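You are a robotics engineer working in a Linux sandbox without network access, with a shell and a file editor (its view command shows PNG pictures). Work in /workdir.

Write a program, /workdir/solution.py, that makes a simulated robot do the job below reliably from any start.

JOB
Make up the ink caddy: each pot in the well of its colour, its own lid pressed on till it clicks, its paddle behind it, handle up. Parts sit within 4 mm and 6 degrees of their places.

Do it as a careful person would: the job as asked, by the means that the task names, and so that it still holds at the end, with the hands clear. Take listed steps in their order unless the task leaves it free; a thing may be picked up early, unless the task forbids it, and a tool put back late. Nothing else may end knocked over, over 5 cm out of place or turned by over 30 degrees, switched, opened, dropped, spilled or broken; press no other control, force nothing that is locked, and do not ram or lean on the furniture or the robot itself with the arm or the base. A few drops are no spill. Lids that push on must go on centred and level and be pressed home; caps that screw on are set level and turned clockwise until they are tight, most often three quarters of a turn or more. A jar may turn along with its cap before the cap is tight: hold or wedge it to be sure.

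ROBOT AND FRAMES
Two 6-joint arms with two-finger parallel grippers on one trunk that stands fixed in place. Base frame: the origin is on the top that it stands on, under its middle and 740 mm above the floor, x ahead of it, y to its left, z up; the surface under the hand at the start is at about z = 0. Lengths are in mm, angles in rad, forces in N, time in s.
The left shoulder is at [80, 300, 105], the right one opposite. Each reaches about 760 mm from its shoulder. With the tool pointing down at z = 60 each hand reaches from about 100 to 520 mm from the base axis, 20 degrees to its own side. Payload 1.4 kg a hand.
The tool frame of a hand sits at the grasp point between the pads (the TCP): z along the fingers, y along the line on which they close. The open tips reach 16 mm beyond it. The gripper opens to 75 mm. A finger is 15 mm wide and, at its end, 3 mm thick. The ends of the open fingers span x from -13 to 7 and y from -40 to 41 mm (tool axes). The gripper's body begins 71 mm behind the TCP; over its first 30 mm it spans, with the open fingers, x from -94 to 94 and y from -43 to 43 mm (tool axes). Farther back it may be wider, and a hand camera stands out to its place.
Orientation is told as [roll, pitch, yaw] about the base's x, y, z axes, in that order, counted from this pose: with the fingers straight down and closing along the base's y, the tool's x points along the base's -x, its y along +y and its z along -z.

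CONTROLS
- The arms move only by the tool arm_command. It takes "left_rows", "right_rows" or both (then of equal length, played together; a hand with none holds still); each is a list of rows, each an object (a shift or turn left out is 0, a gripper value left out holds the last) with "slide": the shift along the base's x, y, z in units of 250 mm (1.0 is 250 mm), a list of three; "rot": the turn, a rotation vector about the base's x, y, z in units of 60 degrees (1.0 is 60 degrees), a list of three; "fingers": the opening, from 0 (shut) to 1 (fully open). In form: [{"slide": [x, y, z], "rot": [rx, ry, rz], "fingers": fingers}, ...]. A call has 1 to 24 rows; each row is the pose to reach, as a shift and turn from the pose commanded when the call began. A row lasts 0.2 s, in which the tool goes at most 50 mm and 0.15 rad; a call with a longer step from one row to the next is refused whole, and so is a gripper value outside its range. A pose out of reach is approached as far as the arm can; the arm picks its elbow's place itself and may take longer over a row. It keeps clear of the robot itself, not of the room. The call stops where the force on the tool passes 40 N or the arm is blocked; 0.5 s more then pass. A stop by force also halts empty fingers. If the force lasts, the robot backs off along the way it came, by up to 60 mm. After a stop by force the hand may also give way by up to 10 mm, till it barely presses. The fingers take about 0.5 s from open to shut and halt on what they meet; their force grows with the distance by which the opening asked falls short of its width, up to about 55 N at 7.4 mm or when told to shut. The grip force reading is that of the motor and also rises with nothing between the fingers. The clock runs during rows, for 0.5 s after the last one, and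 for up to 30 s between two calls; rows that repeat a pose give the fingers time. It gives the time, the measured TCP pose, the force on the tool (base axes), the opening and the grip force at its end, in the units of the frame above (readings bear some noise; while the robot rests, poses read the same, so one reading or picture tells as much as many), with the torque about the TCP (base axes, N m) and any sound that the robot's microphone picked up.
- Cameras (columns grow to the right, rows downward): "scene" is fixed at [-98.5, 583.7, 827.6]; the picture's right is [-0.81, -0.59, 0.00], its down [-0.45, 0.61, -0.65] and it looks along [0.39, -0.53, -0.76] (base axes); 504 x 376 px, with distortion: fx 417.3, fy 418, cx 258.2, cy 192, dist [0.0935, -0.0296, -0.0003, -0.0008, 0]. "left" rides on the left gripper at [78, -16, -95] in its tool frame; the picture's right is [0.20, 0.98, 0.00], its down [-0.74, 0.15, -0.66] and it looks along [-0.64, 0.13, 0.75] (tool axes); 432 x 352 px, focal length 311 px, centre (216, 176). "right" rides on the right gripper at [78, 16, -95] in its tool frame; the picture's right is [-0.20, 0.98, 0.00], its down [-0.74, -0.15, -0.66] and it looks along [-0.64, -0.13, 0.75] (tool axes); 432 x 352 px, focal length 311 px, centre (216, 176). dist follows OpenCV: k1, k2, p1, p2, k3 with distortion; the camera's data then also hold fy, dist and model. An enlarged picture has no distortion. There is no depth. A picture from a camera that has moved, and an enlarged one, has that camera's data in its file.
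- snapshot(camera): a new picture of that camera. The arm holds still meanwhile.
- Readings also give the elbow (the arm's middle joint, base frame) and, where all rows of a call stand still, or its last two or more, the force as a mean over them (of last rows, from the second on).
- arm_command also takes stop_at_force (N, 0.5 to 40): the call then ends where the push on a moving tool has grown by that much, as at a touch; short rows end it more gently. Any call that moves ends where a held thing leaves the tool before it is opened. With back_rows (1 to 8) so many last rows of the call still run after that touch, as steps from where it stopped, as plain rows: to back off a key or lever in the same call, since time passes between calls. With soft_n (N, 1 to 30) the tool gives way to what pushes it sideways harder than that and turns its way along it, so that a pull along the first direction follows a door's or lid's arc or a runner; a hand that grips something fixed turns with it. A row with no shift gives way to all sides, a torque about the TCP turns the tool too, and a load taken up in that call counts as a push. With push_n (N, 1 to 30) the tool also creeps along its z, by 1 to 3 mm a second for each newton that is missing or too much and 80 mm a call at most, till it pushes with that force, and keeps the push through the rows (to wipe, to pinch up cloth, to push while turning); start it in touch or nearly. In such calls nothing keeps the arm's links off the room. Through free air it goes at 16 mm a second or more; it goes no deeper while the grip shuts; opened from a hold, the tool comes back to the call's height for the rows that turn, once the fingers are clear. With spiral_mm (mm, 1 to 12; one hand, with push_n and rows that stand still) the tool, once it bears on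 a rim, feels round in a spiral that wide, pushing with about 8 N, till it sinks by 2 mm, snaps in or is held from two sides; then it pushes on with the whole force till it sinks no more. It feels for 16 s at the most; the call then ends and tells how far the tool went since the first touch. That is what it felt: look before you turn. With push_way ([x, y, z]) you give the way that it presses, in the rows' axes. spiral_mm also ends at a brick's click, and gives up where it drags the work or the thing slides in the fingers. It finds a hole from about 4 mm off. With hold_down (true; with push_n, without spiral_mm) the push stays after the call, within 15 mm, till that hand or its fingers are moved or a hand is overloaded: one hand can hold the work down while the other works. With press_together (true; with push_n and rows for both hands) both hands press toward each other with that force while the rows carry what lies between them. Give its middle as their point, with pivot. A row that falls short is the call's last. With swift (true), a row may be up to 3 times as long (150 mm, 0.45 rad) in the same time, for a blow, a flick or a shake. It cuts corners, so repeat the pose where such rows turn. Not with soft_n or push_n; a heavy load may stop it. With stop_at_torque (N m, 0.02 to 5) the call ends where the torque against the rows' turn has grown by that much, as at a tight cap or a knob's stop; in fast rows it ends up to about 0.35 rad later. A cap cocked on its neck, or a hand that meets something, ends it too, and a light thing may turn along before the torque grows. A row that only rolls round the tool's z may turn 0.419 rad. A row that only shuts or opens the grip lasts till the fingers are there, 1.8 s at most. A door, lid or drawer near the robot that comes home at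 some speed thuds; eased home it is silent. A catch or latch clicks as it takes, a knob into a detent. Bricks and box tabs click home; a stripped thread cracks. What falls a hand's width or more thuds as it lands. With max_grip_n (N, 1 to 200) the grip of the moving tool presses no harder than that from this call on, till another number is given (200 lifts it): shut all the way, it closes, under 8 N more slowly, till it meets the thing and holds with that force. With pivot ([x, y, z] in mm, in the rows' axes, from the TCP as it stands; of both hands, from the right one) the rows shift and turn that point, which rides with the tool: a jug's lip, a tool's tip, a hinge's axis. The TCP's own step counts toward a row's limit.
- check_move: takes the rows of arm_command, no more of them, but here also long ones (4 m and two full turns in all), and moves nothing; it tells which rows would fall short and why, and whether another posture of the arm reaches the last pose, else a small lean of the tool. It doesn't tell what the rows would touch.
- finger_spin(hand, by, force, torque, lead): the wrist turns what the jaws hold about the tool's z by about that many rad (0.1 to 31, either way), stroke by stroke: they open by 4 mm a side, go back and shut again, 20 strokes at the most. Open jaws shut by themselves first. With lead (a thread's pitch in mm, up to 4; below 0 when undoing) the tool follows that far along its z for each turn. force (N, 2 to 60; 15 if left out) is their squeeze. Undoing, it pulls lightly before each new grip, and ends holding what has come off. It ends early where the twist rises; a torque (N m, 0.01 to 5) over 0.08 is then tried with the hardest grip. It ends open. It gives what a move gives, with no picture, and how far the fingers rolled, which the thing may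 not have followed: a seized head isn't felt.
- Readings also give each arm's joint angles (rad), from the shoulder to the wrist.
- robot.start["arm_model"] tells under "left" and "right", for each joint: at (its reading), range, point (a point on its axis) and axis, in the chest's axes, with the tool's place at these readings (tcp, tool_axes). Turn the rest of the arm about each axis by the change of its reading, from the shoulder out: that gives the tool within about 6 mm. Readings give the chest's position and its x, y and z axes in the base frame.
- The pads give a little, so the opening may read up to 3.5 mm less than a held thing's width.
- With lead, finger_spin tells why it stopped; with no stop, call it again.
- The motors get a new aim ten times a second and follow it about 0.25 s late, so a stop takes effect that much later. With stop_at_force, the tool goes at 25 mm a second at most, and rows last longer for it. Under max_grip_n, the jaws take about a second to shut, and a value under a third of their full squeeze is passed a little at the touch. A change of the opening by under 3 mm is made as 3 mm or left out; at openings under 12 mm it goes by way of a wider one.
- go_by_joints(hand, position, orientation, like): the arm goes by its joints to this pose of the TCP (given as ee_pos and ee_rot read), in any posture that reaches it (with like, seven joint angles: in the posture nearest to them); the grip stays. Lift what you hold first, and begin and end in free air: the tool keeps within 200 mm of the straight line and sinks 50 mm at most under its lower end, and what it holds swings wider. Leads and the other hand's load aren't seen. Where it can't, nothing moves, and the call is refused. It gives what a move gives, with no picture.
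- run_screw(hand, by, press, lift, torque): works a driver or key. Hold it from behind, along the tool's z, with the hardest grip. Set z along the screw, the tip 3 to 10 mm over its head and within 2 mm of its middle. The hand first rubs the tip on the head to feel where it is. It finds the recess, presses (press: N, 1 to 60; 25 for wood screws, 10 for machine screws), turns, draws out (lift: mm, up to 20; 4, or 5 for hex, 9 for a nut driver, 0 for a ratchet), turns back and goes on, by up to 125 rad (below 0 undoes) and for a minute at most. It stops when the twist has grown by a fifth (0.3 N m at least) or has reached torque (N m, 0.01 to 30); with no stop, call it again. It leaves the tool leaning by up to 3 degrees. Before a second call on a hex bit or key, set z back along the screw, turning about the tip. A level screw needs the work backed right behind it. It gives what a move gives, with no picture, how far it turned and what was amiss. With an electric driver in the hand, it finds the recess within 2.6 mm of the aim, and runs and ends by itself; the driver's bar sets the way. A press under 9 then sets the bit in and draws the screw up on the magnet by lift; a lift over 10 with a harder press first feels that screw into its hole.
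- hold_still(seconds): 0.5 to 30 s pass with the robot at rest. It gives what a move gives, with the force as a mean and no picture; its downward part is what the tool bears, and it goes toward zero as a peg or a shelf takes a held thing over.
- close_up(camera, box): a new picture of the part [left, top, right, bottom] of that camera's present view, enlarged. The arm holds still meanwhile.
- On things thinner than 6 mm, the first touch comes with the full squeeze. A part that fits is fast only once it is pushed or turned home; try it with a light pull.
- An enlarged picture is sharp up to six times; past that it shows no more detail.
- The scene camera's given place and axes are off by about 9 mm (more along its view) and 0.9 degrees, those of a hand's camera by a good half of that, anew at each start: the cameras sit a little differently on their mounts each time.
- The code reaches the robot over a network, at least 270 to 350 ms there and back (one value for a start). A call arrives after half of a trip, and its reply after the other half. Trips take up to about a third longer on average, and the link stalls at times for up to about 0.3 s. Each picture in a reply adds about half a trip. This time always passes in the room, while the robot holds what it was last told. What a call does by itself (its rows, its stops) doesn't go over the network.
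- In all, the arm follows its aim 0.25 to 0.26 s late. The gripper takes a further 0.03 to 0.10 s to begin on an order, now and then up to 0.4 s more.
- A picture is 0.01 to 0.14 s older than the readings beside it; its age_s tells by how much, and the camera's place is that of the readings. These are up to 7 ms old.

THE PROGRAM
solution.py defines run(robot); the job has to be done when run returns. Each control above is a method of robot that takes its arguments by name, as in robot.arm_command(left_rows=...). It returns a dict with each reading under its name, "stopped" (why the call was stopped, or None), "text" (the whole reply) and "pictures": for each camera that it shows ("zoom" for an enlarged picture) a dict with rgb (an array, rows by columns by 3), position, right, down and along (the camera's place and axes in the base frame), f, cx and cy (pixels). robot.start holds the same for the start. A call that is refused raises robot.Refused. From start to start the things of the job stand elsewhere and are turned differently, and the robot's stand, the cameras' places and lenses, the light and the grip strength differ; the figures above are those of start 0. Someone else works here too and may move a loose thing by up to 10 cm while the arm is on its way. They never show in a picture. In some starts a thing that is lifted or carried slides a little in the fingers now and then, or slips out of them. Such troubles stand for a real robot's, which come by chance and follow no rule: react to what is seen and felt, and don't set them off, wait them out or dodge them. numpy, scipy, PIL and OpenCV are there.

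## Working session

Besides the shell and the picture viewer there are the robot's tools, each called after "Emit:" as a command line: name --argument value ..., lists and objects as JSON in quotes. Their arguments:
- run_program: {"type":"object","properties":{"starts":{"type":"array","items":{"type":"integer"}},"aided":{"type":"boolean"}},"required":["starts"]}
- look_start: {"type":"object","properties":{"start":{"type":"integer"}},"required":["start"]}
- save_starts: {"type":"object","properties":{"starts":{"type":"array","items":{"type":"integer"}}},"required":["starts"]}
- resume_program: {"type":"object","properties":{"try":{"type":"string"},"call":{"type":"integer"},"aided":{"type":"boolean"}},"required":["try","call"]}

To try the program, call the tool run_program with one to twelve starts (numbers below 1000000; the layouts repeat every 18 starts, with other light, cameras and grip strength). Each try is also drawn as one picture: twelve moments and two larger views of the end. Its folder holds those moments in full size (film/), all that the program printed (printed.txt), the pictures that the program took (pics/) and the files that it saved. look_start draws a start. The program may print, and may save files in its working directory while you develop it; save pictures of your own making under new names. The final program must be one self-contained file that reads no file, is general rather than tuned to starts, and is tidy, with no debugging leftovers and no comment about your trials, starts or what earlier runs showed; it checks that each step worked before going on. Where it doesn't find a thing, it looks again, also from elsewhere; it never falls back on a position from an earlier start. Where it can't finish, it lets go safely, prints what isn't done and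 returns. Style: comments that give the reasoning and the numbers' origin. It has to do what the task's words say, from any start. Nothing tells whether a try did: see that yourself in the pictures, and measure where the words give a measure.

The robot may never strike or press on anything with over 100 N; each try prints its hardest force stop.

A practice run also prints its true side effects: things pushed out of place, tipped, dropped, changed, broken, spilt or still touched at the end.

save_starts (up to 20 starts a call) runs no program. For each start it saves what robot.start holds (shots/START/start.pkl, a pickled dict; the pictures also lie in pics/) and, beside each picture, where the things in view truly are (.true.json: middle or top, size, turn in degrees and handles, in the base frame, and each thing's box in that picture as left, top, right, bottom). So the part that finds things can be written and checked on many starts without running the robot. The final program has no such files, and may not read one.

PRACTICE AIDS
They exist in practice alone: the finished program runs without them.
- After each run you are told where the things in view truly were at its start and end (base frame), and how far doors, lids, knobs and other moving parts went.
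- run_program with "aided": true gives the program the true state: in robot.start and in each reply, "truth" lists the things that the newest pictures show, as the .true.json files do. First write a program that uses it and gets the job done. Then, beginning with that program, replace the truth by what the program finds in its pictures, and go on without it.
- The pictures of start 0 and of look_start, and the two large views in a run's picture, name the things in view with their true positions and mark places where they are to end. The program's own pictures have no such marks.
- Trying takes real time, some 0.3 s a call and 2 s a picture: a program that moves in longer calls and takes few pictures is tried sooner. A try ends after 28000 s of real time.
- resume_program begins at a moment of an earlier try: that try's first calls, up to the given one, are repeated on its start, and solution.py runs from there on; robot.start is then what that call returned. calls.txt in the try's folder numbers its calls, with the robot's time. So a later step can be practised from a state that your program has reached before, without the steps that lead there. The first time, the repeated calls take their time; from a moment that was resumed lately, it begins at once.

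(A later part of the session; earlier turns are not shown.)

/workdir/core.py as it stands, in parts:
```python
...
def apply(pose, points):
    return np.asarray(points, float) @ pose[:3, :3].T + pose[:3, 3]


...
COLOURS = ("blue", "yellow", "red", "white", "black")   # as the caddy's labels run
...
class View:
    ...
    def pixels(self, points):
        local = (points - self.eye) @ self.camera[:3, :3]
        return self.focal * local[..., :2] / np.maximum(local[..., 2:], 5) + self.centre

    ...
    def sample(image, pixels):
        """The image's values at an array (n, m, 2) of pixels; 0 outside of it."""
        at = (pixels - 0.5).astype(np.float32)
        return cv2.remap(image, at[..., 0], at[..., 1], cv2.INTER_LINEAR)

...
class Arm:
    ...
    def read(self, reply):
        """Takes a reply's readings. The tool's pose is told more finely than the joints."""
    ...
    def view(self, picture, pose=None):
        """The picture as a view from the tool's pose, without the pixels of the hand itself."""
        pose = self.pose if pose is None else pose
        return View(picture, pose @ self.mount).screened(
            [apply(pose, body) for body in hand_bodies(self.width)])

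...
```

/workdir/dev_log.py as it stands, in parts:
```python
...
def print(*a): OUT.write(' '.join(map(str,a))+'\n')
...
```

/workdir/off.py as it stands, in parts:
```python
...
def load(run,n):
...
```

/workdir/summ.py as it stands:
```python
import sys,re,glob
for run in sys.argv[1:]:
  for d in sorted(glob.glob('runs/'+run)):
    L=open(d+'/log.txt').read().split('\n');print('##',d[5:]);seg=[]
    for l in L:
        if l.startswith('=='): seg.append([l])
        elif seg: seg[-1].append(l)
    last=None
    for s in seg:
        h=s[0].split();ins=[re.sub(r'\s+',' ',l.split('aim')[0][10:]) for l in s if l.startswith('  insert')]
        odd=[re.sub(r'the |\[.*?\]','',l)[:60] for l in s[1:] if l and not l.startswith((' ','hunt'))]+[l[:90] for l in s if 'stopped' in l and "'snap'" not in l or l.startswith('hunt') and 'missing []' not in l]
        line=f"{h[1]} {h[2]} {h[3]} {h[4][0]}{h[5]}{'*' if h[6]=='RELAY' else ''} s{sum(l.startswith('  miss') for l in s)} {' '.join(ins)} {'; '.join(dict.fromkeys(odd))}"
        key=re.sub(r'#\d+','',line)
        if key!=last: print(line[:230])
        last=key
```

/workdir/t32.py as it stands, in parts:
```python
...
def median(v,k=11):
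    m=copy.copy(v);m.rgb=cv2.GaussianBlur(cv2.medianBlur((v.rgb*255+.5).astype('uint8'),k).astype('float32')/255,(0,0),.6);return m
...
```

Emit:
run_program --starts '[56,58,55,57,62,63,66,67,68,70]'

```text
start 56: the program ran to its end; ended at 1329 s after 645 calls; force stops 0; side effects: none; picture: runs/033_start56/film.png
truly, at the start (base frame, mm): ink caddy middle [309.0, -51.0, 25.0], turned -99.0 degrees; blue ink pot middle [366.0, 298.0, 35.0], turned -89.0 degrees; blue ink paddle middle [361.0, -416.0, 59.0], turned -90.0 degrees; yellow ink pot middle [245.0, 342.0, 35.0], turned -89.0 degrees; yellow ink paddle middle [361.0, -278.0, 59.0], turned -90.0 degrees; red ink pot middle [358.0, 385.0, 35.0], turned 88.0 degrees; red ink paddle middle [361.0, -370.0, 59.0], turned -90.0 degrees; white ink pot middle [352.0, 223.0, 35.0], turned -89.0 degrees; white ink paddle middle [361.0, -462.0, 59.0], turned -90.0 degrees; black ink paddle middle [361.0, -324.0, 59.0], turned -90.0 degrees; blue pot lid middle [280.0, -448.0, 16.0], turned -90.0 degrees; yellow pot lid middle [280.0, -292.0, 16.0], turned -90.0 degrees; red pot lid middle [200.0, -330.0, 16.0], turned -90.0 degrees; white pot lid middle [280.0, -370.0, 16.0], turned -90.0 degrees; black pot lid middle [200.0, -410.0, 16.0], turned -90.0 degrees; pot board middle [291.0, 297.0, 5.0], turned -89.0 degrees
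truly, at the end (base frame, mm): ink caddy middle [309.0, -51.0, 25.0], turned -99.0 degrees; blue ink pot middle [315.0, 79.0, 40.0], turned -179.0 degrees; blue ink paddle middle [376.0, 68.0, 64.0], turned -100.0 degrees; yellow ink pot middle [304.0, 14.0, 40.0], turned -153.0 degrees; yellow ink paddle middle [366.0, 5.0, 64.0], turned -99.0 degrees; red ink pot middle [294.0, -50.0, 40.0], turned -16.0 degrees; red ink paddle middle [358.0, -59.0, 64.0], turned -98.0 degrees; white ink pot middle [283.0, -112.0, 40.0], turned -168.0 degrees; white ink paddle middle [346.0, -121.0, 64.0], turned -99.0 degrees; black ink pot middle [273.0, -176.0, 40.0], turned -149.0 degrees; black ink paddle middle [335.0, -183.0, 64.0], turned -99.0 degrees; blue pot lid middle [315.0, 79.0, 62.0], turned 40.0 degrees; yellow pot lid middle [304.0, 14.0, 62.0], turned -110.0 degrees; red pot lid middle [294.0, -50.0, 62.0], turned 40.0 degrees; white pot lid middle [283.0, -112.0, 62.0], turned 58.0 degrees; black pot lid middle [273.0, -176.0, 62.0], turned 55.0 degrees

start 58: the program ran to its end; ended at 1507 s after 745 calls; force stops 0; side effects: none; picture: runs/033_start58/film.png
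truly, at the start (base frame, mm): ink caddy middle [372.0, -2.0, 25.0], turned 85.0 degrees; blue ink pot middle [379.0, 324.0, 35.0], turned -114.0 degrees; blue ink paddle middle [396.0, -379.0, 59.0], turned -94.0 degrees; yellow ink pot middle [287.0, 413.0, 35.0], turned -114.0 degrees; yellow ink paddle middle [405.0, -241.0, 59.0], turned -94.0 degrees; red ink pot middle [395.0, 398.0, 35.0], turned -114.0 degrees; red ink paddle middle [398.0, -333.0, 59.0], turned -94.0 degrees; white ink pot middle [334.0, 261.0, 35.0], turned -114.0 degrees; white ink paddle middle [393.0, -424.0, 59.0], turned -94.0 degrees; black ink pot middle [251.0, 331.0, 35.0], turned -114.0 degrees; black ink paddle middle [402.0, -287.0, 59.0], turned -94.0 degrees; blue pot lid middle [313.0, -405.0, 16.0], turned -94.0 degrees; yellow pot lid middle [323.0, -250.0, 16.0], turned -94.0 degrees; red pot lid middle [238.0, -294.0, 16.0], turned -97.0 degrees; white pot lid middle [318.0, -327.0, 16.0], turned -94.0 degrees; black pot lid middle [232.0, -374.0, 16.0], turned 134.0 degrees
truly, at the end (base frame, mm): ink caddy middle [372.0, -2.0, 25.0], turned 85.0 degrees; blue ink pot middle [376.0, -130.0, 40.0], turned 134.0 degrees; blue ink paddle middle [309.0, -124.0, 64.0], turned -95.0 degrees; yellow ink pot middle [380.0, -68.0, 40.0], turned 128.0 degrees; yellow ink paddle middle [316.0, -61.0, 64.0], turned -95.0 degrees; red ink pot middle [387.0, -2.0, 40.0], turned 156.0 degrees; red ink paddle middle [321.0, 4.0, 64.0], turned -95.0 degrees; white ink pot middle [392.0, 62.0, 40.0], turned 167.0 degrees; white ink paddle middle [328.0, 66.0, 64.0], turned -96.0 degrees; black ink pot middle [398.0, 124.0, 40.0], turned 180.0 degrees; black ink paddle middle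 [333.0, 131.0, 64.0], turned -95.0 degrees; blue pot lid middle [376.0, -130.0, 62.0], turned 49.0 degrees; yellow pot lid middle [380.0, -68.0, 62.0], turned -108.0 degrees; red pot lid middle [387.0, -2.0, 62.0], turned 16.0 degrees; white pot lid middle [392.0, 62.0, 62.0], turned 75.0 degrees; black pot lid middle [398.0, 124.0, 62.0], turned -80.0 degrees

start 55: the program ran to its end; ended at 585 s after 279 calls; force stops 0; side effects: caddy lid blue is still touched; picture: runs/033_start55/film.png
truly, at the start (base frame, mm): ink caddy middle [308.0, -19.0, 25.0], turned -90.0 degrees; blue ink pot middle [383.0, 342.0, 35.0], turned -73.0 degrees; blue ink paddle middle [412.0, -366.0, 59.0], turned -90.0 degrees; yellow ink pot middle [234.0, 358.0, 35.0], turned 33.0 degrees; yellow ink paddle middle [412.0, -228.0, 59.0], turned -90.0 degrees; red ink pot middle [336.0, 408.0, 35.0], turned -46.0 degrees; red ink paddle middle [412.0, -320.0, 59.0], turned -90.0 degrees; white ink pot middle [391.0, 266.0, 35.0], turned -73.0 degrees; white ink paddle middle [415.0, -412.0, 59.0], turned -90.0 degrees; black ink pot middle [281.0, 264.0, 35.0], turned -73.0 degrees; black ink paddle middle [412.0, -273.0, 59.0], turned -90.0 degrees; blue pot lid middle [331.0, -398.0, 16.0], turned -90.0 degrees; yellow pot lid middle [331.0, -242.0, 16.0], turned -90.0 degrees; red pot lid middle [251.0, -280.0, 16.0], turned -90.0 degrees; white pot lid middle [331.0, -320.0, 16.0], turned -90.0 degrees; black pot lid middle [242.0, -379.0, 16.0], turned -23.0 degrees
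truly, at the end (base frame, mm): ink caddy middle [308.0, -19.0, 25.0], turned -90.0 degrees; blue ink pot middle [292.0, 110.0, 40.0], turned -159.0 degrees; blue ink paddle middle [412.0, -366.0, 59.0], turned -90.0 degrees; yellow ink pot middle [293.0, 46.0, 40.0], turned -30.0 degrees; red ink pot middle [293.0, -18.0, 40.0], turned -139.0 degrees; white ink pot middle [294.0, -82.0, 40.0], turned -144.0 degrees; white ink paddle middle [415.0, -412.0, 59.0], turned -90.0 degrees; black ink pot middle [293.0, -147.0, 40.0], turned -174.0 degrees; blue pot lid middle [250.0, 109.0, 90.0], turned -16.0 degrees; yellow pot lid middle [331.0, -242.0, 16.0], turned -90.0 degrees; red pot lid middle [251.0, -280.0, 16.0], turned -90.0 degrees; white pot lid middle [331.0, -320.0, 16.0], turned -90.0 degrees; black pot lid middle [242.0, -379.0, 16.0], turned -23.0 degrees; pot board middle [311.0, 320.0, 5.0], turned -73.0 degrees; caddy leaflet middle [577.0, -22.0, 133.0], turned -89.0 degrees; lid board middle [326.0, -320.0, 19.0], turned -90.0 degrees

start 57: the program ran to its end; ended at 1557 s after 750 calls; force stops 0; side effects: none; picture: runs/033_start57/film.png
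truly, at the start (base frame, mm): ink caddy middle [369.0, 6.0, 25.0], turned -92.0 degrees; blue ink pot middle [405.0, 357.0, 35.0], turned -90.0 degrees; blue ink paddle middle [392.0, -366.0, 59.0], turned -95.0 degrees; yellow ink pot middle [285.0, 403.0, 35.0], turned -90.0 degrees; yellow ink paddle middle [405.0, -229.0, 59.0], turned -95.0 degrees; red ink pot middle [391.0, 432.0, 35.0], turned -90.0 degrees; red ink paddle middle [395.0, -320.0, 59.0], turned -95.0 degrees; white ink pot middle [389.0, 282.0, 35.0], turned -90.0 degrees; white ink paddle middle [391.0, -412.0, 59.0], turned -95.0 degrees; black ink pot middle [285.0, 313.0, 35.0], turned -90.0 degrees; black ink paddle middle [402.0, -273.0, 59.0], turned -94.0 degrees; blue pot lid middle [308.0, -390.0, 16.0], turned -95.0 degrees; yellow pot lid middle [323.0, -235.0, 16.0], turned -95.0 degrees; red pot lid middle [239.0, -265.0, 16.0], turned -95.0 degrees; white pot lid middle [315.0, -313.0, 16.0], turned -95.0 degrees; black pot lid middle [232.0, -345.0, 16.0], turned -95.0 degrees
truly, at the end (base frame, mm): ink caddy middle [369.0, 6.0, 25.0], turned -92.0 degrees; blue ink pot middle [361.0, 136.0, 40.0], turned -177.0 degrees; blue ink paddle middle [422.0, 131.0, 64.0], turned -93.0 degrees; yellow ink pot middle [357.0, 71.0, 40.0], turned 167.0 degrees; yellow ink paddle middle [423.0, 68.0, 64.0], turned -92.0 degrees; red ink pot middle [355.0, 6.0, 40.0], turned -147.0 degrees; red ink paddle middle [420.0, 5.0, 64.0], turned -92.0 degrees; white ink pot middle [352.0, -58.0, 40.0], turned -158.0 degrees; white ink paddle middle [418.0, -60.0, 64.0], turned -92.0 degrees; black ink pot middle [349.0, -122.0, 40.0], turned 164.0 degrees; black ink paddle middle [414.0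, -123.0, 64.0], turned -92.0 degrees; blue pot lid middle [361.0, 136.0, 62.0], turned 59.0 degrees; yellow pot lid middle [357.0, 71.0, 62.0], turned -107.0 degrees; red pot lid middle [355.0, 6.0, 62.0], turned -9.0 degrees; white pot lid middle [352.0, -58.0, 62.0], turned -113.0 degrees; black pot lid middle [349.0, -122.0, 62.0], turned 21.0 degrees

start 62: the program ran to its end; ended at 1751 s after 849 calls; force stops 0; side effects: none; picture: runs/033_start62/film.png
truly, at the start (base frame, mm): ink caddy middle [328.0, 3.0, 25.0], turned -85.0 degrees; blue ink pot middle [384.0, 331.0, 35.0], turned -171.0 degrees; blue ink paddle middle [382.0, -402.0, 59.0], turned -91.0 degrees; yellow ink pot middle [282.0, 359.0, 35.0], turned -88.0 degrees; yellow ink paddle middle [384.0, -264.0, 59.0], turned -91.0 degrees; red ink pot middle [386.0, 393.0, 35.0], turned -88.0 degrees; red ink paddle middle [383.0, -356.0, 59.0], turned -91.0 degrees; white ink pot middle [391.0, 243.0, 35.0], turned -88.0 degrees; white ink paddle middle [381.0, -448.0, 59.0], turned -91.0 degrees; black ink pot middle [285.0, 269.0, 35.0], turned -88.0 degrees; black ink paddle middle [384.0, -310.0, 59.0], turned -91.0 degrees; blue pot lid middle [300.0, -433.0, 16.0], turned -91.0 degrees; yellow pot lid middle [304.0, -277.0, 16.0], turned -91.0 degrees; red pot lid middle [209.0, -316.0, 16.0], turned -118.0 degrees; white pot lid middle [302.0, -355.0, 16.0], turned -91.0 degrees; black pot lid middle [221.0, -393.0, 16.0], turned -91.0 degrees
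truly, at the end (base frame, mm): ink caddy middle [329.0, 3.0, 25.0], turned -85.0 degrees; blue ink pot middle [302.0, 128.0, 40.0], turned 112.0 degrees; blue ink paddle middle [364.0, 133.0, 64.0], turned -85.0 degrees; yellow ink pot middle [308.0, 66.0, 40.0], turned -166.0 degrees; yellow ink paddle middle [372.0, 70.0, 64.0], turned -85.0 degrees; red ink pot middle [315.0, 1.0, 40.0], turned 148.0 degrees; red ink paddle middle [375.0, 8.0, 64.0], turned -85.0 degrees; white ink pot middle [319.0, -62.0, 40.0], turned -151.0 degrees; white ink paddle middle [383.0, -57.0, 64.0], turned -85.0 degrees; black ink pot middle [324.0, -126.0, 40.0], turned 133.0 degrees; black ink paddle middle [384.0, -310.0, 59.0], turned -91.0 degrees; blue pot lid middle [302.0, 128.0, 62.0], turned 123.0 degrees; yellow pot lid middle [308.0, 66.0, 62.0], turned -98.0 degrees; red pot lid middle [315.0, 1.0, 62.0], turned 9.0 degrees; white pot lid middle [319.0, -62.0, 62.0], turned 65.0 degrees; black pot lid middle [324.0, -126.0, 62.0], turned 42.0 degrees

start 63: the program ran to its end; ended at 1300 s after 630 calls; force stops 0; side effects: none; picture: runs/033_start63/film.png
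truly, at the start (base frame, mm): ink caddy middle [348.0, -46.0, 25.0], turned -92.0 degrees; blue ink pot middle [358.0, 295.0, 35.0], turned -91.0 degrees; blue ink paddle middle [350.0, -434.0, 59.0], turned -90.0 degrees; yellow ink pot middle [239.0, 336.0, 35.0], turned -160.0 degrees; yellow ink paddle middle [349.0, -296.0, 59.0], turned -90.0 degrees; red ink pot middle [358.0, 357.0, 35.0], turned -94.0 degrees; red ink paddle middle [350.0, -388.0, 59.0], turned -90.0 degrees; white ink pot middle [333.0, 207.0, 35.0], turned -148.0 degrees; white ink paddle middle [350.0, -480.0, 59.0], turned -90.0 degrees; black ink pot middle [246.0, 244.0, 35.0], turned -94.0 degrees; black ink paddle middle [350.0, -342.0, 59.0], turned -90.0 degrees; blue pot lid middle [269.0, -467.0, 16.0], turned -90.0 degrees; red pot lid middle [188.0, -349.0, 16.0], turned -90.0 degrees; white pot lid middle [282.0, -395.0, 16.0], turned 66.0 degrees; black pot lid middle [189.0, -429.0, 16.0], turned -90.0 degrees; pot board middle [293.0, 286.0, 5.0], turned -94.0 degrees
truly, at the end (base frame, mm): ink caddy middle [348.0, -46.0, 25.0], turned -92.0 degrees; blue ink pot middle [337.0, 83.0, 40.0], turned -168.0 degrees; blue ink paddle middle [398.0, 80.0, 64.0], turned -92.0 degrees; yellow ink pot middle [334.0, 19.0, 40.0], turned 151.0 degrees; yellow ink paddle middle [398.0, 16.0, 64.0], turned -91.0 degrees; red ink pot middle [334.0, -47.0, 40.0], turned 114.0 degrees; red ink paddle middle [399.0, -48.0, 64.0], turned -92.0 degrees; white ink pot middle [331.0, -109.0, 40.0], turned 140.0 degrees; white ink paddle middle [394.0, -111.0, 64.0], turned -91.0 degrees; black ink pot middle [328.0, -174.0, 40.0], turned -170.0 degrees; black ink paddle middle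 [393.0, -175.0, 64.0], turned -91.0 degrees; blue pot lid middle [337.0, 83.0, 62.0], turned 34.0 degrees; yellow pot lid middle [334.0, 19.0, 62.0], turned 74.0 degrees; red pot lid middle [334.0, -47.0, 62.0], turned 86.0 degrees; white pot lid middle [331.0, -109.0, 62.0], turned 114.0 degrees; black pot lid middle [328.0, -174.0, 62.0], turned 61.0 degrees

start 66: the program ran to its end; ended at 1343 s after 629 calls; force stops 0; side effects: none; picture: runs/033_start66/film.png
truly, at the start (base frame, mm): ink caddy middle [321.0, -7.0, 25.0], turned -95.0 degrees; blue ink pot middle [396.0, 349.0, 35.0], turned -101.0 degrees; blue ink paddle middle [392.0, -398.0, 59.0], turned -96.0 degrees; yellow ink pot middle [287.0, 417.0, 35.0], turned -101.0 degrees; yellow ink paddle middle [405.0, -261.0, 59.0], turned -96.0 degrees; red ink pot middle [396.0, 426.0, 35.0], turned -101.0 degrees; red ink paddle middle [396.0, -352.0, 59.0], turned -96.0 degrees; white ink pot middle [367.0, 279.0, 35.0], turned -101.0 degrees; white ink paddle middle [387.0, -444.0, 59.0], turned -96.0 degrees; black ink pot middle [251.0, 327.0, 35.0], turned 13.0 degrees; black ink paddle middle [400.0, -307.0, 59.0], turned -96.0 degrees; blue pot lid middle [308.0, -422.0, 16.0], turned -96.0 degrees; yellow pot lid middle [324.0, -253.0, 16.0], turned -28.0 degrees; red pot lid middle [239.0, -297.0, 16.0], turned -96.0 degrees; white pot lid middle [315.0, -345.0, 16.0], turned -96.0 degrees; black pot lid middle [232.0, -377.0, 16.0], turned -96.0 degrees
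truly, at the end (base frame, mm): ink caddy middle [321.0, -7.0, 25.0], turned -95.0 degrees; blue ink pot middle [316.0, 123.0, 40.0], turned 163.0 degrees; blue ink paddle middle [380.0, 116.0, 64.0], turned -94.0 degrees; yellow ink pot middle [312.0, 59.0, 40.0], turned 142.0 degrees; yellow ink paddle middle [374.0, 54.0, 64.0], turned -95.0 degrees; red ink pot middle [306.0, -5.0, 40.0], turned 153.0 degrees; red ink paddle middle [369.0, -10.0, 64.0], turned -94.0 degrees; white ink pot middle [300.0, -70.0, 40.0], turned -178.0 degrees; white ink paddle middle [364.0, -75.0, 64.0], turned -94.0 degrees; black ink pot middle [295.0, -135.0, 40.0], turned -82.0 degrees; black ink paddle middle [358.0, -138.0, 64.0], turned -95.0 degrees; blue pot lid middle [316.0, 123.0, 62.0], turned 86.0 degrees; yellow pot lid middle [312.0, 59.0, 62.0], turned -21.0 degrees; red pot lid middle [306.0, -5.0, 62.0], turned -73.0 degrees; white pot lid middle [300.0, -70.0, 62.0], turned 50.0 degrees; black pot lid middle [295.0, -135.0, 62.0], turned 25.0 degrees

start 67: the program ran to its end; ended at 1690 s after 795 calls; force stops 0; side effects: none; picture: runs/033_start67/film.png
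truly, at the start (base frame, mm): ink caddy middle [387.0, 11.0, 25.0], turned -96.0 degrees; blue ink pot middle [411.0, 370.0, 35.0], turned -94.0 degrees; blue ink paddle middle [392.0, -397.0, 59.0], turned -90.0 degrees; yellow ink pot middle [295.0, 423.0, 35.0], turned -94.0 degrees; yellow ink paddle middle [391.0, -259.0, 59.0], turned -90.0 degrees; red ink pot middle [402.0, 446.0, 35.0], turned -94.0 degrees; red ink paddle middle [392.0, -351.0, 59.0], turned -90.0 degrees; white ink pot middle [391.0, 296.0, 35.0], turned -94.0 degrees; white ink paddle middle [392.0, -443.0, 59.0], turned -90.0 degrees; black ink pot middle [288.0, 334.0, 35.0], turned -94.0 degrees; black ink paddle middle [391.0, -306.0, 59.0], turned -90.0 degrees; blue pot lid middle [310.0, -429.0, 16.0], turned -90.0 degrees; yellow pot lid middle [310.0, -273.0, 16.0], turned -90.0 degrees; red pot lid middle [230.0, -311.0, 16.0], turned -90.0 degrees; white pot lid middle [310.0, -351.0, 16.0], turned -90.0 degrees; black pot lid middle [230.0, -391.0, 16.0], turned -90.0 degrees
truly, at the end (base frame, mm): ink caddy middle [387.0, 11.0, 25.0], turned -96.0 degrees; blue ink pot middle [384.0, 141.0, 40.0], turned 168.0 degrees; blue ink paddle middle [447.0, 134.0, 64.0], turned -96.0 degrees; yellow ink pot middle [377.0, 77.0, 40.0], turned 151.0 degrees; yellow ink paddle middle [441.0, 70.0, 64.0], turned -96.0 degrees; red ink pot middle [372.0, 13.0, 40.0], turned 160.0 degrees; red ink paddle middle [434.0, 6.0, 64.0], turned -95.0 degrees; white ink pot middle [365.0, -53.0, 40.0], turned -174.0 degrees; white ink paddle middle [429.0, -57.0, 64.0], turned -95.0 degrees; black ink pot middle [361.0, -114.0, 40.0], turned 157.0 degrees; black ink paddle middle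 [422.0, -121.0, 64.0], turned -95.0 degrees; blue pot lid middle [384.0, 141.0, 62.0], turned 55.0 degrees; yellow pot lid middle [377.0, 77.0, 62.0], turned -90.0 degrees; red pot lid middle [372.0, 13.0, 62.0], turned 22.0 degrees; white pot lid middle [365.0, -53.0, 62.0], turned 53.0 degrees; black pot lid middle [361.0, -114.0, 62.0], turned 43.0 degrees

start 68: the program ran to its end; ended at 1498 s after 712 calls; force stops 0; side effects: none; picture: runs/033_start68/film.png
truly, at the start (base frame, mm): ink caddy middle [352.0, 102.0, 25.0], turned -95.0 degrees; blue ink pot middle [374.0, 481.0, 35.0], turned -75.0 degrees; blue ink paddle middle [407.0, -271.0, 59.0], turned -90.0 degrees; yellow ink pot middle [247.0, 493.0, 35.0], turned -75.0 degrees; yellow ink paddle middle [410.0, -133.0, 59.0], turned -90.0 degrees; red ink pot middle [354.0, 542.0, 35.0], turned 13.0 degrees; red ink paddle middle [410.0, -226.0, 59.0], turned -90.0 degrees; white ink pot middle [401.0, 404.0, 35.0], turned -68.0 degrees; white ink paddle middle [408.0, -317.0, 59.0], turned -90.0 degrees; black ink pot middle [271.0, 406.0, 35.0], turned -75.0 degrees; black ink paddle middle [410.0, -179.0, 59.0], turned -90.0 degrees; blue pot lid middle [327.0, -304.0, 16.0], turned -90.0 degrees; yellow pot lid middle [325.0, -148.0, 16.0], turned -90.0 degrees; red pot lid middle [246.0, -187.0, 16.0], turned -90.0 degrees; white pot lid middle [326.0, -226.0, 16.0], turned -90.0 degrees; black pot lid middle [246.0, -266.0, 16.0], turned -90.0 degrees
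truly, at the end (base frame, mm): ink caddy middle [352.0, 102.0, 25.0], turned -95.0 degrees; blue ink pot middle [347.0, 230.0, 40.0], turned -67.0 degrees; blue ink paddle middle [409.0, 225.0, 64.0], turned -95.0 degrees; yellow ink pot middle [341.0, 168.0, 40.0], turned 157.0 degrees; yellow ink paddle middle [408.0, 162.0, 64.0], turned -95.0 degrees; red ink pot middle [337.0, 104.0, 40.0], turned -130.0 degrees; red ink paddle middle [398.0, 97.0, 64.0], turned -95.0 degrees; white ink pot middle [332.0, 39.0, 40.0], turned -168.0 degrees; white ink paddle middle [396.0, 34.0, 64.0], turned -95.0 degrees; black ink pot middle [325.0, -23.0, 40.0], turned -151.0 degrees; black ink paddle middle [391.0, -29.0, 64.0], turned -94.0 degrees; blue pot lid middle [347.0, 230.0, 62.0], turned 119.0 degrees; yellow pot lid middle [341.0, 168.0, 62.0], turned -26.0 degrees; red pot lid middle [337.0, 104.0, 62.0], turned -21.0 degrees; white pot lid middle [332.0, 39.0, 62.0], turned -124.0 degrees; black pot lid middle [325.0, -23.0, 62.0], turned 7.0 degrees

start 70: the program ran to its end; ended at 1346 s after 648 calls; force stops 0; side effects: none; picture: runs/033_start70/film.png
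truly, at the start (base frame, mm): ink caddy middle [375.0, -10.0, 25.0], turned -95.0 degrees; blue ink pot middle [430.0, 364.0, 35.0], turned 34.0 degrees; blue ink paddle middle [401.0, -364.0, 59.0], turned -86.0 degrees; yellow ink pot middle [292.0, 404.0, 35.0], turned -91.0 degrees; yellow ink paddle middle [391.0, -226.0, 59.0], turned -86.0 degrees; red ink pot middle [397.0, 453.0, 35.0], turned -10.0 degrees; red ink paddle middle [398.0, -319.0, 59.0], turned -86.0 degrees; white ink pot middle [396.0, 283.0, 35.0], turned -91.0 degrees; white ink paddle middle [408.0, -409.0, 59.0], turned -86.0 degrees; black ink pot middle [279.0, 317.0, 35.0], turned -159.0 degrees; black ink paddle middle [394.0, -271.0, 59.0], turned -86.0 degrees; blue pot lid middle [322.0, -402.0, 16.0], turned -86.0 degrees; yellow pot lid middle [311.0, -246.0, 16.0], turned -86.0 degrees; red pot lid middle [236.0, -270.0, 16.0], turned -56.0 degrees; white pot lid middle [317.0, -324.0, 16.0], turned -86.0 degrees; black pot lid middle [240.0, -370.0, 16.0], turned -86.0 degrees
truly, at the end (base frame, mm): ink caddy middle [375.0, -10.0, 25.0], turned -95.0 degrees; blue ink pot middle [371.0, 119.0, 40.0], turned -55.0 degrees; blue ink paddle middle [433.0, 114.0, 64.0], turned -95.0 degrees; yellow ink pot middle [365.0, 56.0, 40.0], turned 156.0 degrees; yellow ink paddle middle [429.0, 49.0, 64.0], turned -96.0 degrees; red ink pot middle [361.0, -8.0, 40.0], turned -121.0 degrees; red ink paddle middle [425.0, -15.0, 64.0], turned -95.0 degrees; white ink pot middle [354.0, -72.0, 40.0], turned -160.0 degrees; white ink paddle middle [420.0, -79.0, 64.0], turned -95.0 degrees; black ink pot middle [348.0, -137.0, 40.0], turned 85.0 degrees; black ink paddle middle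 [411.0, -141.0, 64.0], turned -94.0 degrees; blue pot lid middle [371.0, 119.0, 62.0], turned 59.0 degrees; yellow pot lid middle [365.0, 56.0, 62.0], turned -118.0 degrees; red pot lid middle [361.0, -8.0, 62.0], turned 40.0 degrees; white pot lid middle [354.0, -72.0, 62.0], turned 48.0 degrees; black pot lid middle [348.0, -137.0, 62.0], turned 36.0 degrees
```

```bash
cd /workdir && tail -n 45 runs/033_start55/log.txt | cut -c1-200; echo; python3 summ.py '033_start62'
```

```text
  File "solution.py", line 1697, in move
    try: return _move(s,corners,*a)
                ~~~~~^^^^^^^^^^^^^^
  File "solution.py", line 785, in move
    if self.glide(corners, step)["stopped"]:
       ~~~~~~~~~~^^^^^^^^^^^^^^^
  File "solution.py", line 779, in glide
    raise Trouble(f"the {self.side} arm can't reach {corners[-1][:3, 3].round()}")
<run_path>.Trouble: the right arm can't reach [303. 109. 112.]

During handling of the above exception, another exception occurred:

Traceback (most recent call last):
  File "solution.py", line 1741, in run
    try: _run(SPY[0])
         ~~~~^^^^^^^^
  File "solution.py", line 1627, in run
    job.attempt(job.work)
    ~~~~~~~~~~~^^^^^^^^^^
  File "solution.py", line 1529, in attempt
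    step(*args, **options)
    ~~~~^^^^^^^^^^^^^^^^^^
  File "solution.py", line 1614, in work
    self.attempt(self.bring, thing)
    ~~~~~~~~~~~~^^^^^^^^^^^^^^^^^^^
  File "solution.py", line 1529, in attempt
    step(*args, **options)
    ~~~~^^^^^^^^^^^^^^^^^^
  File "solution.py", line 1600, in bring
    if not self.attempt(self.carry, thing, arm, lean, stop):
           ~~~~~~~~~~~~^^^^^^^^^^^^^^^^^^^^^^^^^^^^^^^^^^^^
  File "solution.py", line 1529, in attempt
    step(*args, **options)
    ~~~~^^^^^^^^^^^^^^^^^^
  File "solution.py", line 1538, in carry
    self.place(arm, stop)
    ~~~~~~~~~~^^^^^^^^^^^
  File "solution.py", line 1464, in place
    arm.move([tool(high), tool(hover + 12)], 12)
    ~~~~~~~~^^^^^^^^^^^^^^^^^^^^^^^^^^^^^^^^^^^^
  File "solution.py", line 1699, in move
    print(f'  held #{SPY[0].n}',(s.pose-corners[-1])[:3,3],'F',np.array(SPY[0].last[s.side+'_wrist_force']),'lean',np.degrees(lean_of(s.pose)).round(),'yaw',np.degrees(yaw_of(s.pose)).round());raise
                                                                        ~~~~~~~~~~~^^^^^^^^^^^^^^^^^^^^^^^
KeyError: 'right_wrist_force'
END 279

## 033_start62
black pot #60 l10* s2 79 True [-0. -0.1 1.9]  
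black pot #84 r10 s3 108 True [-1. -0.1 -0.1]  
white pot #113 l14 s3 135 True [ 1.2 0.8 -0.1]  
red pot #140 l10 s3 164 True [ 0.4 1. -0.1]  
yellow pot #169 l10 s0  yellow pot has slipped out of left hand;   #178 stopped stopped in row 7 (left hand): the held thing left the tool; the commanded p;   #178 text ['stopped in row 7 (left hand): the held thing left the tool;
yellow pot #180 l14 s3 204 True [-0.7 1.5 -0.1]  
blue pot #209 l10 s3 231 True [-0.6 -0.1 -0. ]  
blue lid #236 r10* s3 266 True [ 0.4 -0.3 2.3]  
blue lid #271 l10 s3 294 True [-0.5 0.4 0.7]  
yellow lid #299 r10 s3 331 True [ 0.5 -0.2 -0.5]  
red lid #336 r10 s4 368 True [-0.1 -0. 0.3]  
white lid #373 r10 s3 397 True [-0.2 0.7 1.5]  
black lid #402 r10 s3 429 True [0.4 0.5 0.2]  
blue paddle #434 r18* s3 461 True [1.3 1.2 0.3]  
blue paddle #466 l22 s3 496 True [ 1.4 -1.1 0.3]  
yellow paddle #501 r18* s3 530 True [0.3 0. 0.7]  
yellow paddle #535 l22 s3 563 True [-0. -0.1 -0.1]  
red paddle #568 r18 s4 608 True [ 3.3 1.5 -2.3]  
white paddle #613 r14 s2 636 True [-0.1 -0.5 -0.2]  
black paddle #643 r10 s0  black paddle doesn't come out of its holder
black paddle #658 r14 s0  black paddle isn't seen where it was
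black paddle #664 r18 s0  black paddle doesn't come out of its holder
black paddle #680 r10 s0  black paddle doesn't come out of its holder
black paddle #696 r22 s0  black paddle doesn't come out of its holder
black paddle #712 r14 s0  black paddle doesn't come out of its holder
black paddle #728 r26 s0  black paddle doesn't come out of its holder
black paddle #743 r18 s0  right hand has missed black paddle
black paddle #760 r30 s0  right hand has missed black paddle
black paddle #771 r10 s0  right hand has missed black paddle
black paddle #781 r22 s0  right hand has missed black paddle
black paddle #791 r14 s0  right hand has missed black paddle
black paddle #801 r26 s0  right hand has missed black paddle
black paddle #811 r18 s0  right hand has missed black paddle
black paddle #821 r30 s0  right hand has missed black paddle
black paddle #831 r10 s0  right hand has missed black paddle; not done: black paddle; END 849
```

```bash
cd /workdir && grep -n "== blue lid" -A22 runs/033_start55/log.txt | cut -c1-170; echo; grep -n "== black paddle #643" -A32 runs/033_start62/log.txt | cut -c1-170; grep "free" runs/033_start62/log.txt | cut -c1-150; ls runs/033_start62/views | tail -70 | tr '\n' ' '
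```

```text
121:== blue lid #240 right 10 direct [303.8 108.3  54.9]
122-  grip #249 0.0 -> 48.6 59.1 at [ 340.4 -398.1   34.3]
123-  load #254 [34 0.87 r0.52 v0.72] in hand [ 4.3  0.1 21.7] [280.7  66.4  80.1] tilt [-0.7 -0.4] yaw 62.3
124-  caddy True [180 0.80 r1.00 v0.19] [317.5 -18.2  -0.1] tilt [-0.1  0. ] yaw -90.1
125-  miss [-22.1 -43.4  25.2] [0 0.00 r0.19 v0.00]
126-  settle #260 [ 0.  -0.8  2. ]
127-  load #261 [34 0.87 r0.78 v0.72] in hand [ 4.2  0.  21.8] [302.9 109.1  77.8] tilt [-0.2 -0.5] yaw 62.0
128-  caddy True [148 0.75 r1.00 v0.17] [320.6 -18.1  -0.6] tilt [0.  0.1] yaw -89.8
129-  miss [-1.8 -0.7 23.2] [39 0.89 r0.33 v0.36]
130-  settle #266 [0.2 2.  3.7]
131-  load #267 [36 0.92 r0.78 v0.72] in hand [ 4.  -0.1 22.2] [305.1 112.   79. ] tilt [-0.  -1.3] yaw 62.0
132-  caddy True [150 0.78 r1.00 v0.16] [319.4 -18.6   0.9] tilt [-0.  0.] yaw -90.4
133-  miss [ 0.4  1.9 23. ] [40 0.91 r0.36 v0.36]
134-  settle #272 [ 0.1 -0.3 -2.1]
135-  load #273 [37 0.95 r0.79 v0.72] in hand [ 3.9 -0.1 22.3] [304.9 109.9  74.8] tilt [-0.1 -0.5] yaw 62.1
136-  caddy True [157 0.79 r1.00 v0.17] [319.4 -18.4   1.4] tilt [-0.   0.1] yaw -90.4
137-  miss [ 0.2 -0.4 18.2] [41 0.95 r0.29 v0.35]
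138-the blue lid has met the rim of its place
139-  insert #274 False [ 0.3 -0.4 10.4] aim [ -0.1   0.6 -11.7] F [3.4 6.3 2.9]
140-  load #279 [38 0.97 r0.52 v0.72] in hand [ 4. -0. 22.] [260.2 109.2  85.8] tilt [-0.9 -2. ] yaw 2.2
141-  caddy True [284 0.86 r1.00 v0.30] [317.4 -18.5   1.1] tilt [-0.  0.] yaw -90.1
142-  miss [-42.4  -0.2  29.6] [0 0.00 r0.12 v0.00]
143-Traceback (most recent call last):

376:== black paddle #643 right 10 direct [ 403.1 -116.9   14.2]
377-  grip #649 0.0 -> 13.7 7.0 at [ 396.5 -308.3   78.7]
378-  grip #651 0.0 -> 12.9 55.9 at [ 397.9 -308.1  119.4]
379-  free #652 [0.1] row -1.1 ['[ 399.2 -307.4   48.3] tilt [ 0.6 -0.3] yaw -1.0']
380-  grip #655 23.6 -> 24.1 0.0 at [ 397.4 -307.8   87.5]
381-the black paddle doesn't come out of its holder
382-hunt # 658 missing [] ['black paddle [ 392.5 -307.5    6.9] 8']
383-== black paddle #658 right 14 direct [ 403.1 -116.9   14.2]
384-  locate #662 black paddle False [19 0.30 r0.32 v1.00] 
385-the black paddle isn't seen where it was
386-hunt # 664 missing [] ['black paddle [ 398.9 -309.2    6.8] 8']
387-== black paddle #664 right 18 direct [ 403.1 -116.9   14.2]
388-  settle #669 [-0.2 -0.4  2.9]
389-  grip #671 0.0 -> 13.7 8.8 at [ 393.4 -307.7   77.9]
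390-  grip #673 0.0 -> 12.9 56.2 at [ 396.  -307.6  116.7]
391-  free #674 [0.1] row -1.1 ['[ 400.  -307.7   44.9] tilt [ 0.  -0.6] yaw -1.2']
392-  grip #677 23.6 -> 24.1 0.1 at [ 394.5 -307.7   81.3]
393-the black paddle doesn't come out of its holder
394-hunt # 680 missing [] ['black paddle [ 393.9 -307.6    5.6] 6']
395-== black paddle #680 right 10 direct [ 403.1 -116.9   14.2]
396-  settle #685 [0.8 0.4 1.2]
397-  grip #687 0.0 -> 13.7 6.8 at [ 394.7 -307.5   78.8]
398-  grip #689 0.0 -> 12.9 53.0 at [ 394.7 -307.5  117.6]
399-  free #690 [0.] row -1.1 ['[ 396.2 -307.3   45. ] tilt [ 0.2 -0.5] yaw -1.6']
400-  grip #693 23.6 -> 24.1 0.1 at [ 394.5 -307.2   80.8]
401-the black paddle doesn't come out of its holder
402-hunt # 696 missing [] ['black paddle [ 390.7 -307.3    6. ] 6']
403-== black paddle #696 right 22 direct [ 403.1 -116.9   14.2]
404-  settle #701 [-0.4  1.4  0.1]
405-  grip #703 0.0 -> 13.7 8.1 at [ 391.7 -306.1   76.2]
406-  grip #705 0.0 -> 12.9 56.0 at [ 393.5 -306.3  116.7]
407-  free #706 [0.1] row -1.1 ['[ 398.5 -306.3   44.3] tilt [ 0.1 -0.4] yaw -1.3']
408-  grip #709 23.6 -> 24.1 0.0 at [ 393.  -306.6   79.9]
  free #445 [1.] row -2.7 ['[ 391.6 -398.2   47.6] tilt [ 0.  -0.4] yaw -2.2']
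  free #478 [1.] row -2.7 ['[391.6   9.6  59.7] tilt [-0.2 -0.6] yaw 4.7']
  free #511 [1.] row -1.1 ['[ 394.2 -260.9   51.1] tilt [ 0.5 -0.5] yaw -1.9']
  free #546 [1.] row -1.1 ['[391.8   9.3  58.3] tilt [-0.2  0. ] yaw 4.7']
  free #579 [1.] row -1.1 ['[ 393.8 -351.9   48.5] tilt [ 0.1 -0.6] yaw -0.8']
  free #623 [1.] row -1.1 ['[ 391.8 -443.8   50. ] tilt [-0.5 -0.3] yaw -0.8']
  free #652 [0.1] row -1.1 ['[ 399.2 -307.4   48.3] tilt [ 0.6 -0.3] yaw -1.0']
  free #674 [0.1] row -1.1 ['[ 400.  -307.7   44.9] tilt [ 0.  -0.6] yaw -1.2']
  free #690 [0.] row -1.1 ['[ 396.2 -307.3   45. ] tilt [ 0.2 -0.5] yaw -1.6']
  free #706 [0.1] row -1.1 ['[ 398.5 -306.3   44.3] tilt [ 0.1 -0.4] yaw -1.3']
  free #722 [0.] row -1.1 ['[ 401.5 -307.8   43.4] tilt [ 0.1 -0.5] yaw -1.7']
  free #737 [0.1] row -1.1 ['[ 398.9 -305.7   42. ] tilt [-0.  -0.5] yaw -1.6']
613.pkl 615.pkl 617.pkl 623.pkl 627.pkl 628.pkl 633.pkl 634.pkl 641.pkl 643.pkl 645.pkl 647.pkl 652.pkl 658.pkl 660.pkl 662.pkl 664.pkl 666.pkl 668.pkl 674.pkl 680.pkl 682.pkl 684.pkl 690.pkl 696.pkl 698.pkl 700.pkl 706.pkl 712.pkl 714.pkl 716.pkl 722.pkl 728.pkl 730.pkl 732.pkl 737.pkl 743.pkl 745.pkl 747.pkl 754.pkl 756.pkl 758.pkl 760.pkl 762.pkl 764.pkl 771.pkl 773.pkl 775.pkl 781.pkl 783.pkl 785.pkl 791.pkl 793.pkl 795.pkl 801.pkl 803.pkl 805.pkl 811.pkl 813.pkl 815.pkl 821.pkl 823.pkl 825.pkl 831.pkl 833.pkl 835.pkl 842.pkl 844.pkl 846.pkl 848.pkl 
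```

```bash
cd /workdir && cat raw.py off.py; python3 raw.py pics/m.png 3 1.2 033_62:623 033_62:652 033_62:690 033_62:647 033_62:747 033_62:835
```

```text
import sys,pickle,numpy as np,cv2
from PIL import Image
# raw.py out cols scale run:n ...
out,cols,scale=sys.argv[1],int(sys.argv[2]),float(sys.argv[3]);ims=[]
for a in sys.argv[4:]:
    run,n=a.split(':');run=run if 'start' in run else run.replace('_','_start')
    im=pickle.load(open(f'runs/{run}/views/{int(n):03d}.pkl','rb'))['pic']['rgb'].astype('uint8')
    im=cv2.resize(im,(int(432*scale),int(352*scale)),interpolation=cv2.INTER_CUBIC);cv2.putText(im,a,(4,im.shape[0]-6),0,.5,(255,255,0),1);ims.append(im)
while len(ims)%cols: ims.append(0*ims[0])
Image.fromarray(np.vstack([np.hstack(ims[i:i+cols]) for i in range(0,len(ims),cols)])).save(out)
"""offline: load a saved view with the job state"""
import os,sys
os.makedirs('/tmp/off',exist_ok=True);HERE=os.getcwd();os.chdir('/tmp/off')
exec(open('/workdir/core.py').read()+open('/workdir/dev_log.py').read());os.chdir(HERE)
import builtins;print=builtins.print
class R:
    Refused=Exception
def load(run,n):
    r=R();r.start=None;SPY[0]=s=Spy(r);s.start=None
    S=pickle.load(open(f'/workdir/runs/{run}/views/{n:03d}.pkl','rb'))
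    s.start=pickle.load(open(f'/workdir/runs/{run}/start.pkl','rb'));job=Job(s);s.n=n
    th=[job.caddy]+job.parts+list(job.toppled.values());ref=lambda x:x and (job.arms if x[0]=='a' else th)[x[1]]
    for t,d in zip(th,S['things']): t.__dict__.update({k:v for k,v in d.items() if k not in ('parts','berth')});t.carrier=ref(d['carrier'])
    for a,d in zip(job.arms,S['arms']): a.__dict__.update(d);a.load=ref(d['load']);a.robot=s
    arm=getattr(job,S['side']);JOB[0]=job
    return job,arm,arm.view(S['pic'])
```

View /workdir/pics/m.png

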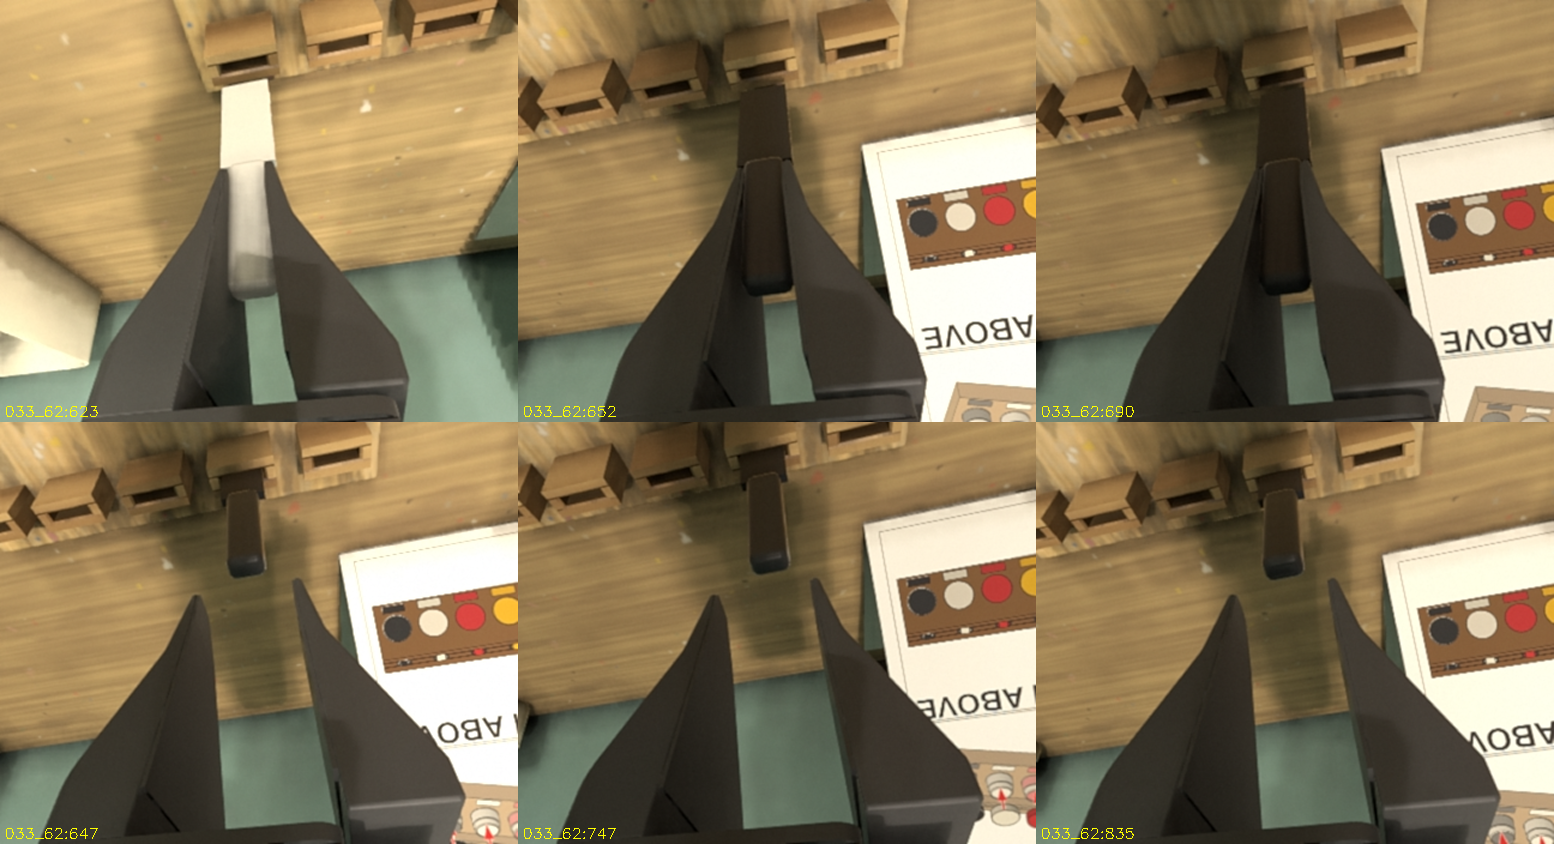

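```bash
cd /workdir && ls -t t*.py | head -12 | tr '\n' ' '; grep -l "blade\|wedge" t*.py; grep -h "free #" runs/0{2[5-9],3[0-3]}*/log.txt | awk '{print $3}' | sort | uniq -c; grep -H "free #" runs/0{2[5-9],3[0-3]}*/log.txt | grep -v "\[1\.\]" | cut -c1-130 | head -30
```

```text
t44.py t42.py t43.py t41.py t40.py t39.py t38.py t37.py t36.py t35.py t34.py t33.py t26.py
      4 [0.1]
      1 [0.3]
      1 [0.4]
      1 [0.6]
      2 [0.7]
      1 [0.8]
      3 [0.9]
      2 [0.]
    115 [1.]
runs/029_start10/log.txt:  free #575 [0.6] row 8.1 ['[ 397.8 -324.9   44.3] tilt [-0.  -0.1] yaw 8.2']
runs/029_start11/log.txt:  free #690 [0.9] row -0.9 ['[ 411.3 -193.1   44.3] tilt [ 0.4 -0.3] yaw -0.7']
runs/029_start4/log.txt:  free #584 [0.3] row -5.2 ['[ 404.8 -328.4   45. ] tilt [0.2 0.2] yaw -3.9']
runs/029_start7/log.txt:  free #627 [0.9] row -4.2 ['[ 397.6 -336.1   46.1] tilt [-0.1 -0.4] yaw -4.4']
runs/030_start15/log.txt:  free #623 [0.7] row -1.4 ['[ 414.3 -323.8   48.5] tilt [ 0.3 -0.5] yaw -1.3']
runs/030_start40/log.txt:  free #533 [0.4] row -3.7 ['[332.    7.2  58.4] tilt [-0.1  0.1] yaw -5.4']
runs/033_start56/log.txt:  free #616 [0.9] row -0.3 ['[ 353.4 -319.2   43.8] tilt [ 0.2 -0.3] yaw -0.3']
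runs/033_start62/log.txt:  free #652 [0.1] row -1.1 ['[ 399.2 -307.4   48.3] tilt [ 0.6 -0.3] yaw -1.0']
runs/033_start62/log.txt:  free #674 [0.1] row -1.1 ['[ 400.  -307.7   44.9] tilt [ 0.  -0.6] yaw -1.2']
runs/033_start62/log.txt:  free #690 [0.] row -1.1 ['[ 396.2 -307.3   45. ] tilt [ 0.2 -0.5] yaw -1.6']
runs/033_start62/log.txt:  free #706 [0.1] row -1.1 ['[ 398.5 -306.3   44.3] tilt [ 0.1 -0.4] yaw -1.3']
runs/033_start62/log.txt:  free #722 [0.] row -1.1 ['[ 401.5 -307.8   43.4] tilt [ 0.1 -0.5] yaw -1.7']
runs/033_start62/log.txt:  free #737 [0.1] row -1.1 ['[ 398.9 -305.7   42. ] tilt [-0.  -0.5] yaw -1.6']
runs/033_start63/log.txt:  free #604 [0.7] row 0.5 ['[ 358.2 -338.2   48.2] tilt [ 0.3 -0.5] yaw 0.7']
runs/033_start67/log.txt:  free #744 [0.8] row -2.0 ['[ 375.4 -311.    47.9] tilt [ 0.4 -0.5] yaw -2.0']
```

```bash
cd /workdir && ls runs/033_start62 | head -20; ls runs | tr '\n' ' ' | tail -c 900; echo; cat > t45.py <<'E'
from off import *
import glob,re
rows=[]
for f in sorted(glob.glob('runs/0*/log.txt')):
    run=f.split('/')[1]
    for m in re.finditer(r'free #(\d+)',open(f).read()):
        n=int(m[1])
        try: job,arm,view=load(run,n)
        except Exception as e: continue
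        t=arm.load
        def col(zs):
            p=apply(t.pose,list(itertools.product([-2],(-4,0,4),zs)))
            return np.log(np.median(view.sample(view.rgb,view.pixels(p[None]))[0],axis=0)+.03)
        lo,hi=col((17,20,23)),col((36,40,44))
        rows.append((t.colour,run,n,lo,hi,np.log(np.median(view.rgb[view.open>0],axis=0)+.03)))
np.set_printoptions(precision=2)
for c in COLOURS:
    R=[r for r in rows if r[0]==c];d=np.array([r[3]-r[4] for r in R]);w=np.array([r[5]-r[4] for r in R])
    print(c,len(R),'max|d|',np.abs(d).max(1).max().round(2),'max chroma',np.ptp(d,axis=1).max().round(2),'| wood min|d|',np.abs(w).max(1).min().round(2),'min chroma',np.ptp(w,axis=1).min().round(2))
    if c=='black': print(np.sort([r[3][0]-r[3][2] for r in R]), np.sort([r[3][1]-r[5][1] for r in R]))
E
python3 t45.py
```

```text
calls.txt
film
film.png
log.txt
ov
pics
printed.txt
solution.py
start.pkl
views
 009_start13 010_start3 011_start1 011_start4 011_start7 012_start1 012_start4 012_start7 013_start0 014_start0 015_start0 016_start1 017_start1 018_start1 019_start1 020_start1 021_start1 022_start12 022_start2 023_start11 023_start14 023_start16 023_start2 023_start23 023_start6 023_start8 023_start9 024_start1 024_start11 024_start13 024_start14 024_start16 024_start20 024_start22 024_start28 024_start3 024_start5 024_start7 024_start8 025_start13 025_start3 026_start13 026_start3 027_start3 028_start1 028_start11 028_start13 028_start3 028_start4 028_start7 029_start10 029_start11 029_start15 029_start17 029_start4 029_start7 030_start15 030_start36 030_start38 030_start40 030_start41 030_start42 031_start38 031_start40 031_start5 032_start36 032_start40 032_start5 033_start55 033_start56 033_start57 033_start58 033_start62 033_start63 033_start66 033_start67 033_start68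 033_start70 
blue 34 max|d| 0.09 max chroma 0.11 | wood min|d| 0.79 min chroma 1.22
yellow 28 max|d| 0.2 max chroma 0.15 | wood min|d| 0.74 min chroma 1.18
red 22 max|d| 0.12 max chroma 0.11 | wood min|d| 0.59 min chroma 0.8
white 19 max|d| 0.07 max chroma 0.02 | wood min|d| 0.14 min chroma 0.15
black 27 max|d| 0.15 max chroma 0.14 | wood min|d| 0.84 min chroma 0.06
[0.14 0.2  0.22 0.25 0.29 0.29 0.3  0.32 0.33 0.34 0.35 0.35 0.36 0.37 0.38 0.4  0.41 0.43 0.43 0.43 0.46 0.52 0.52 0.53 0.54 0.55 0.57] [-1.14 -1.14 -1.12 -1.11 -1.11 -1.1  -1.1  -1.1  -1.09 -1.07 -1.07 -1.07 -1.04 -1.02 -1.01 -0.97 -0.94 -0.94 -0.93 -0.92 -0.91 -0.9  -0.89 -0.88 -0.85 -0.82 -0.79]
```

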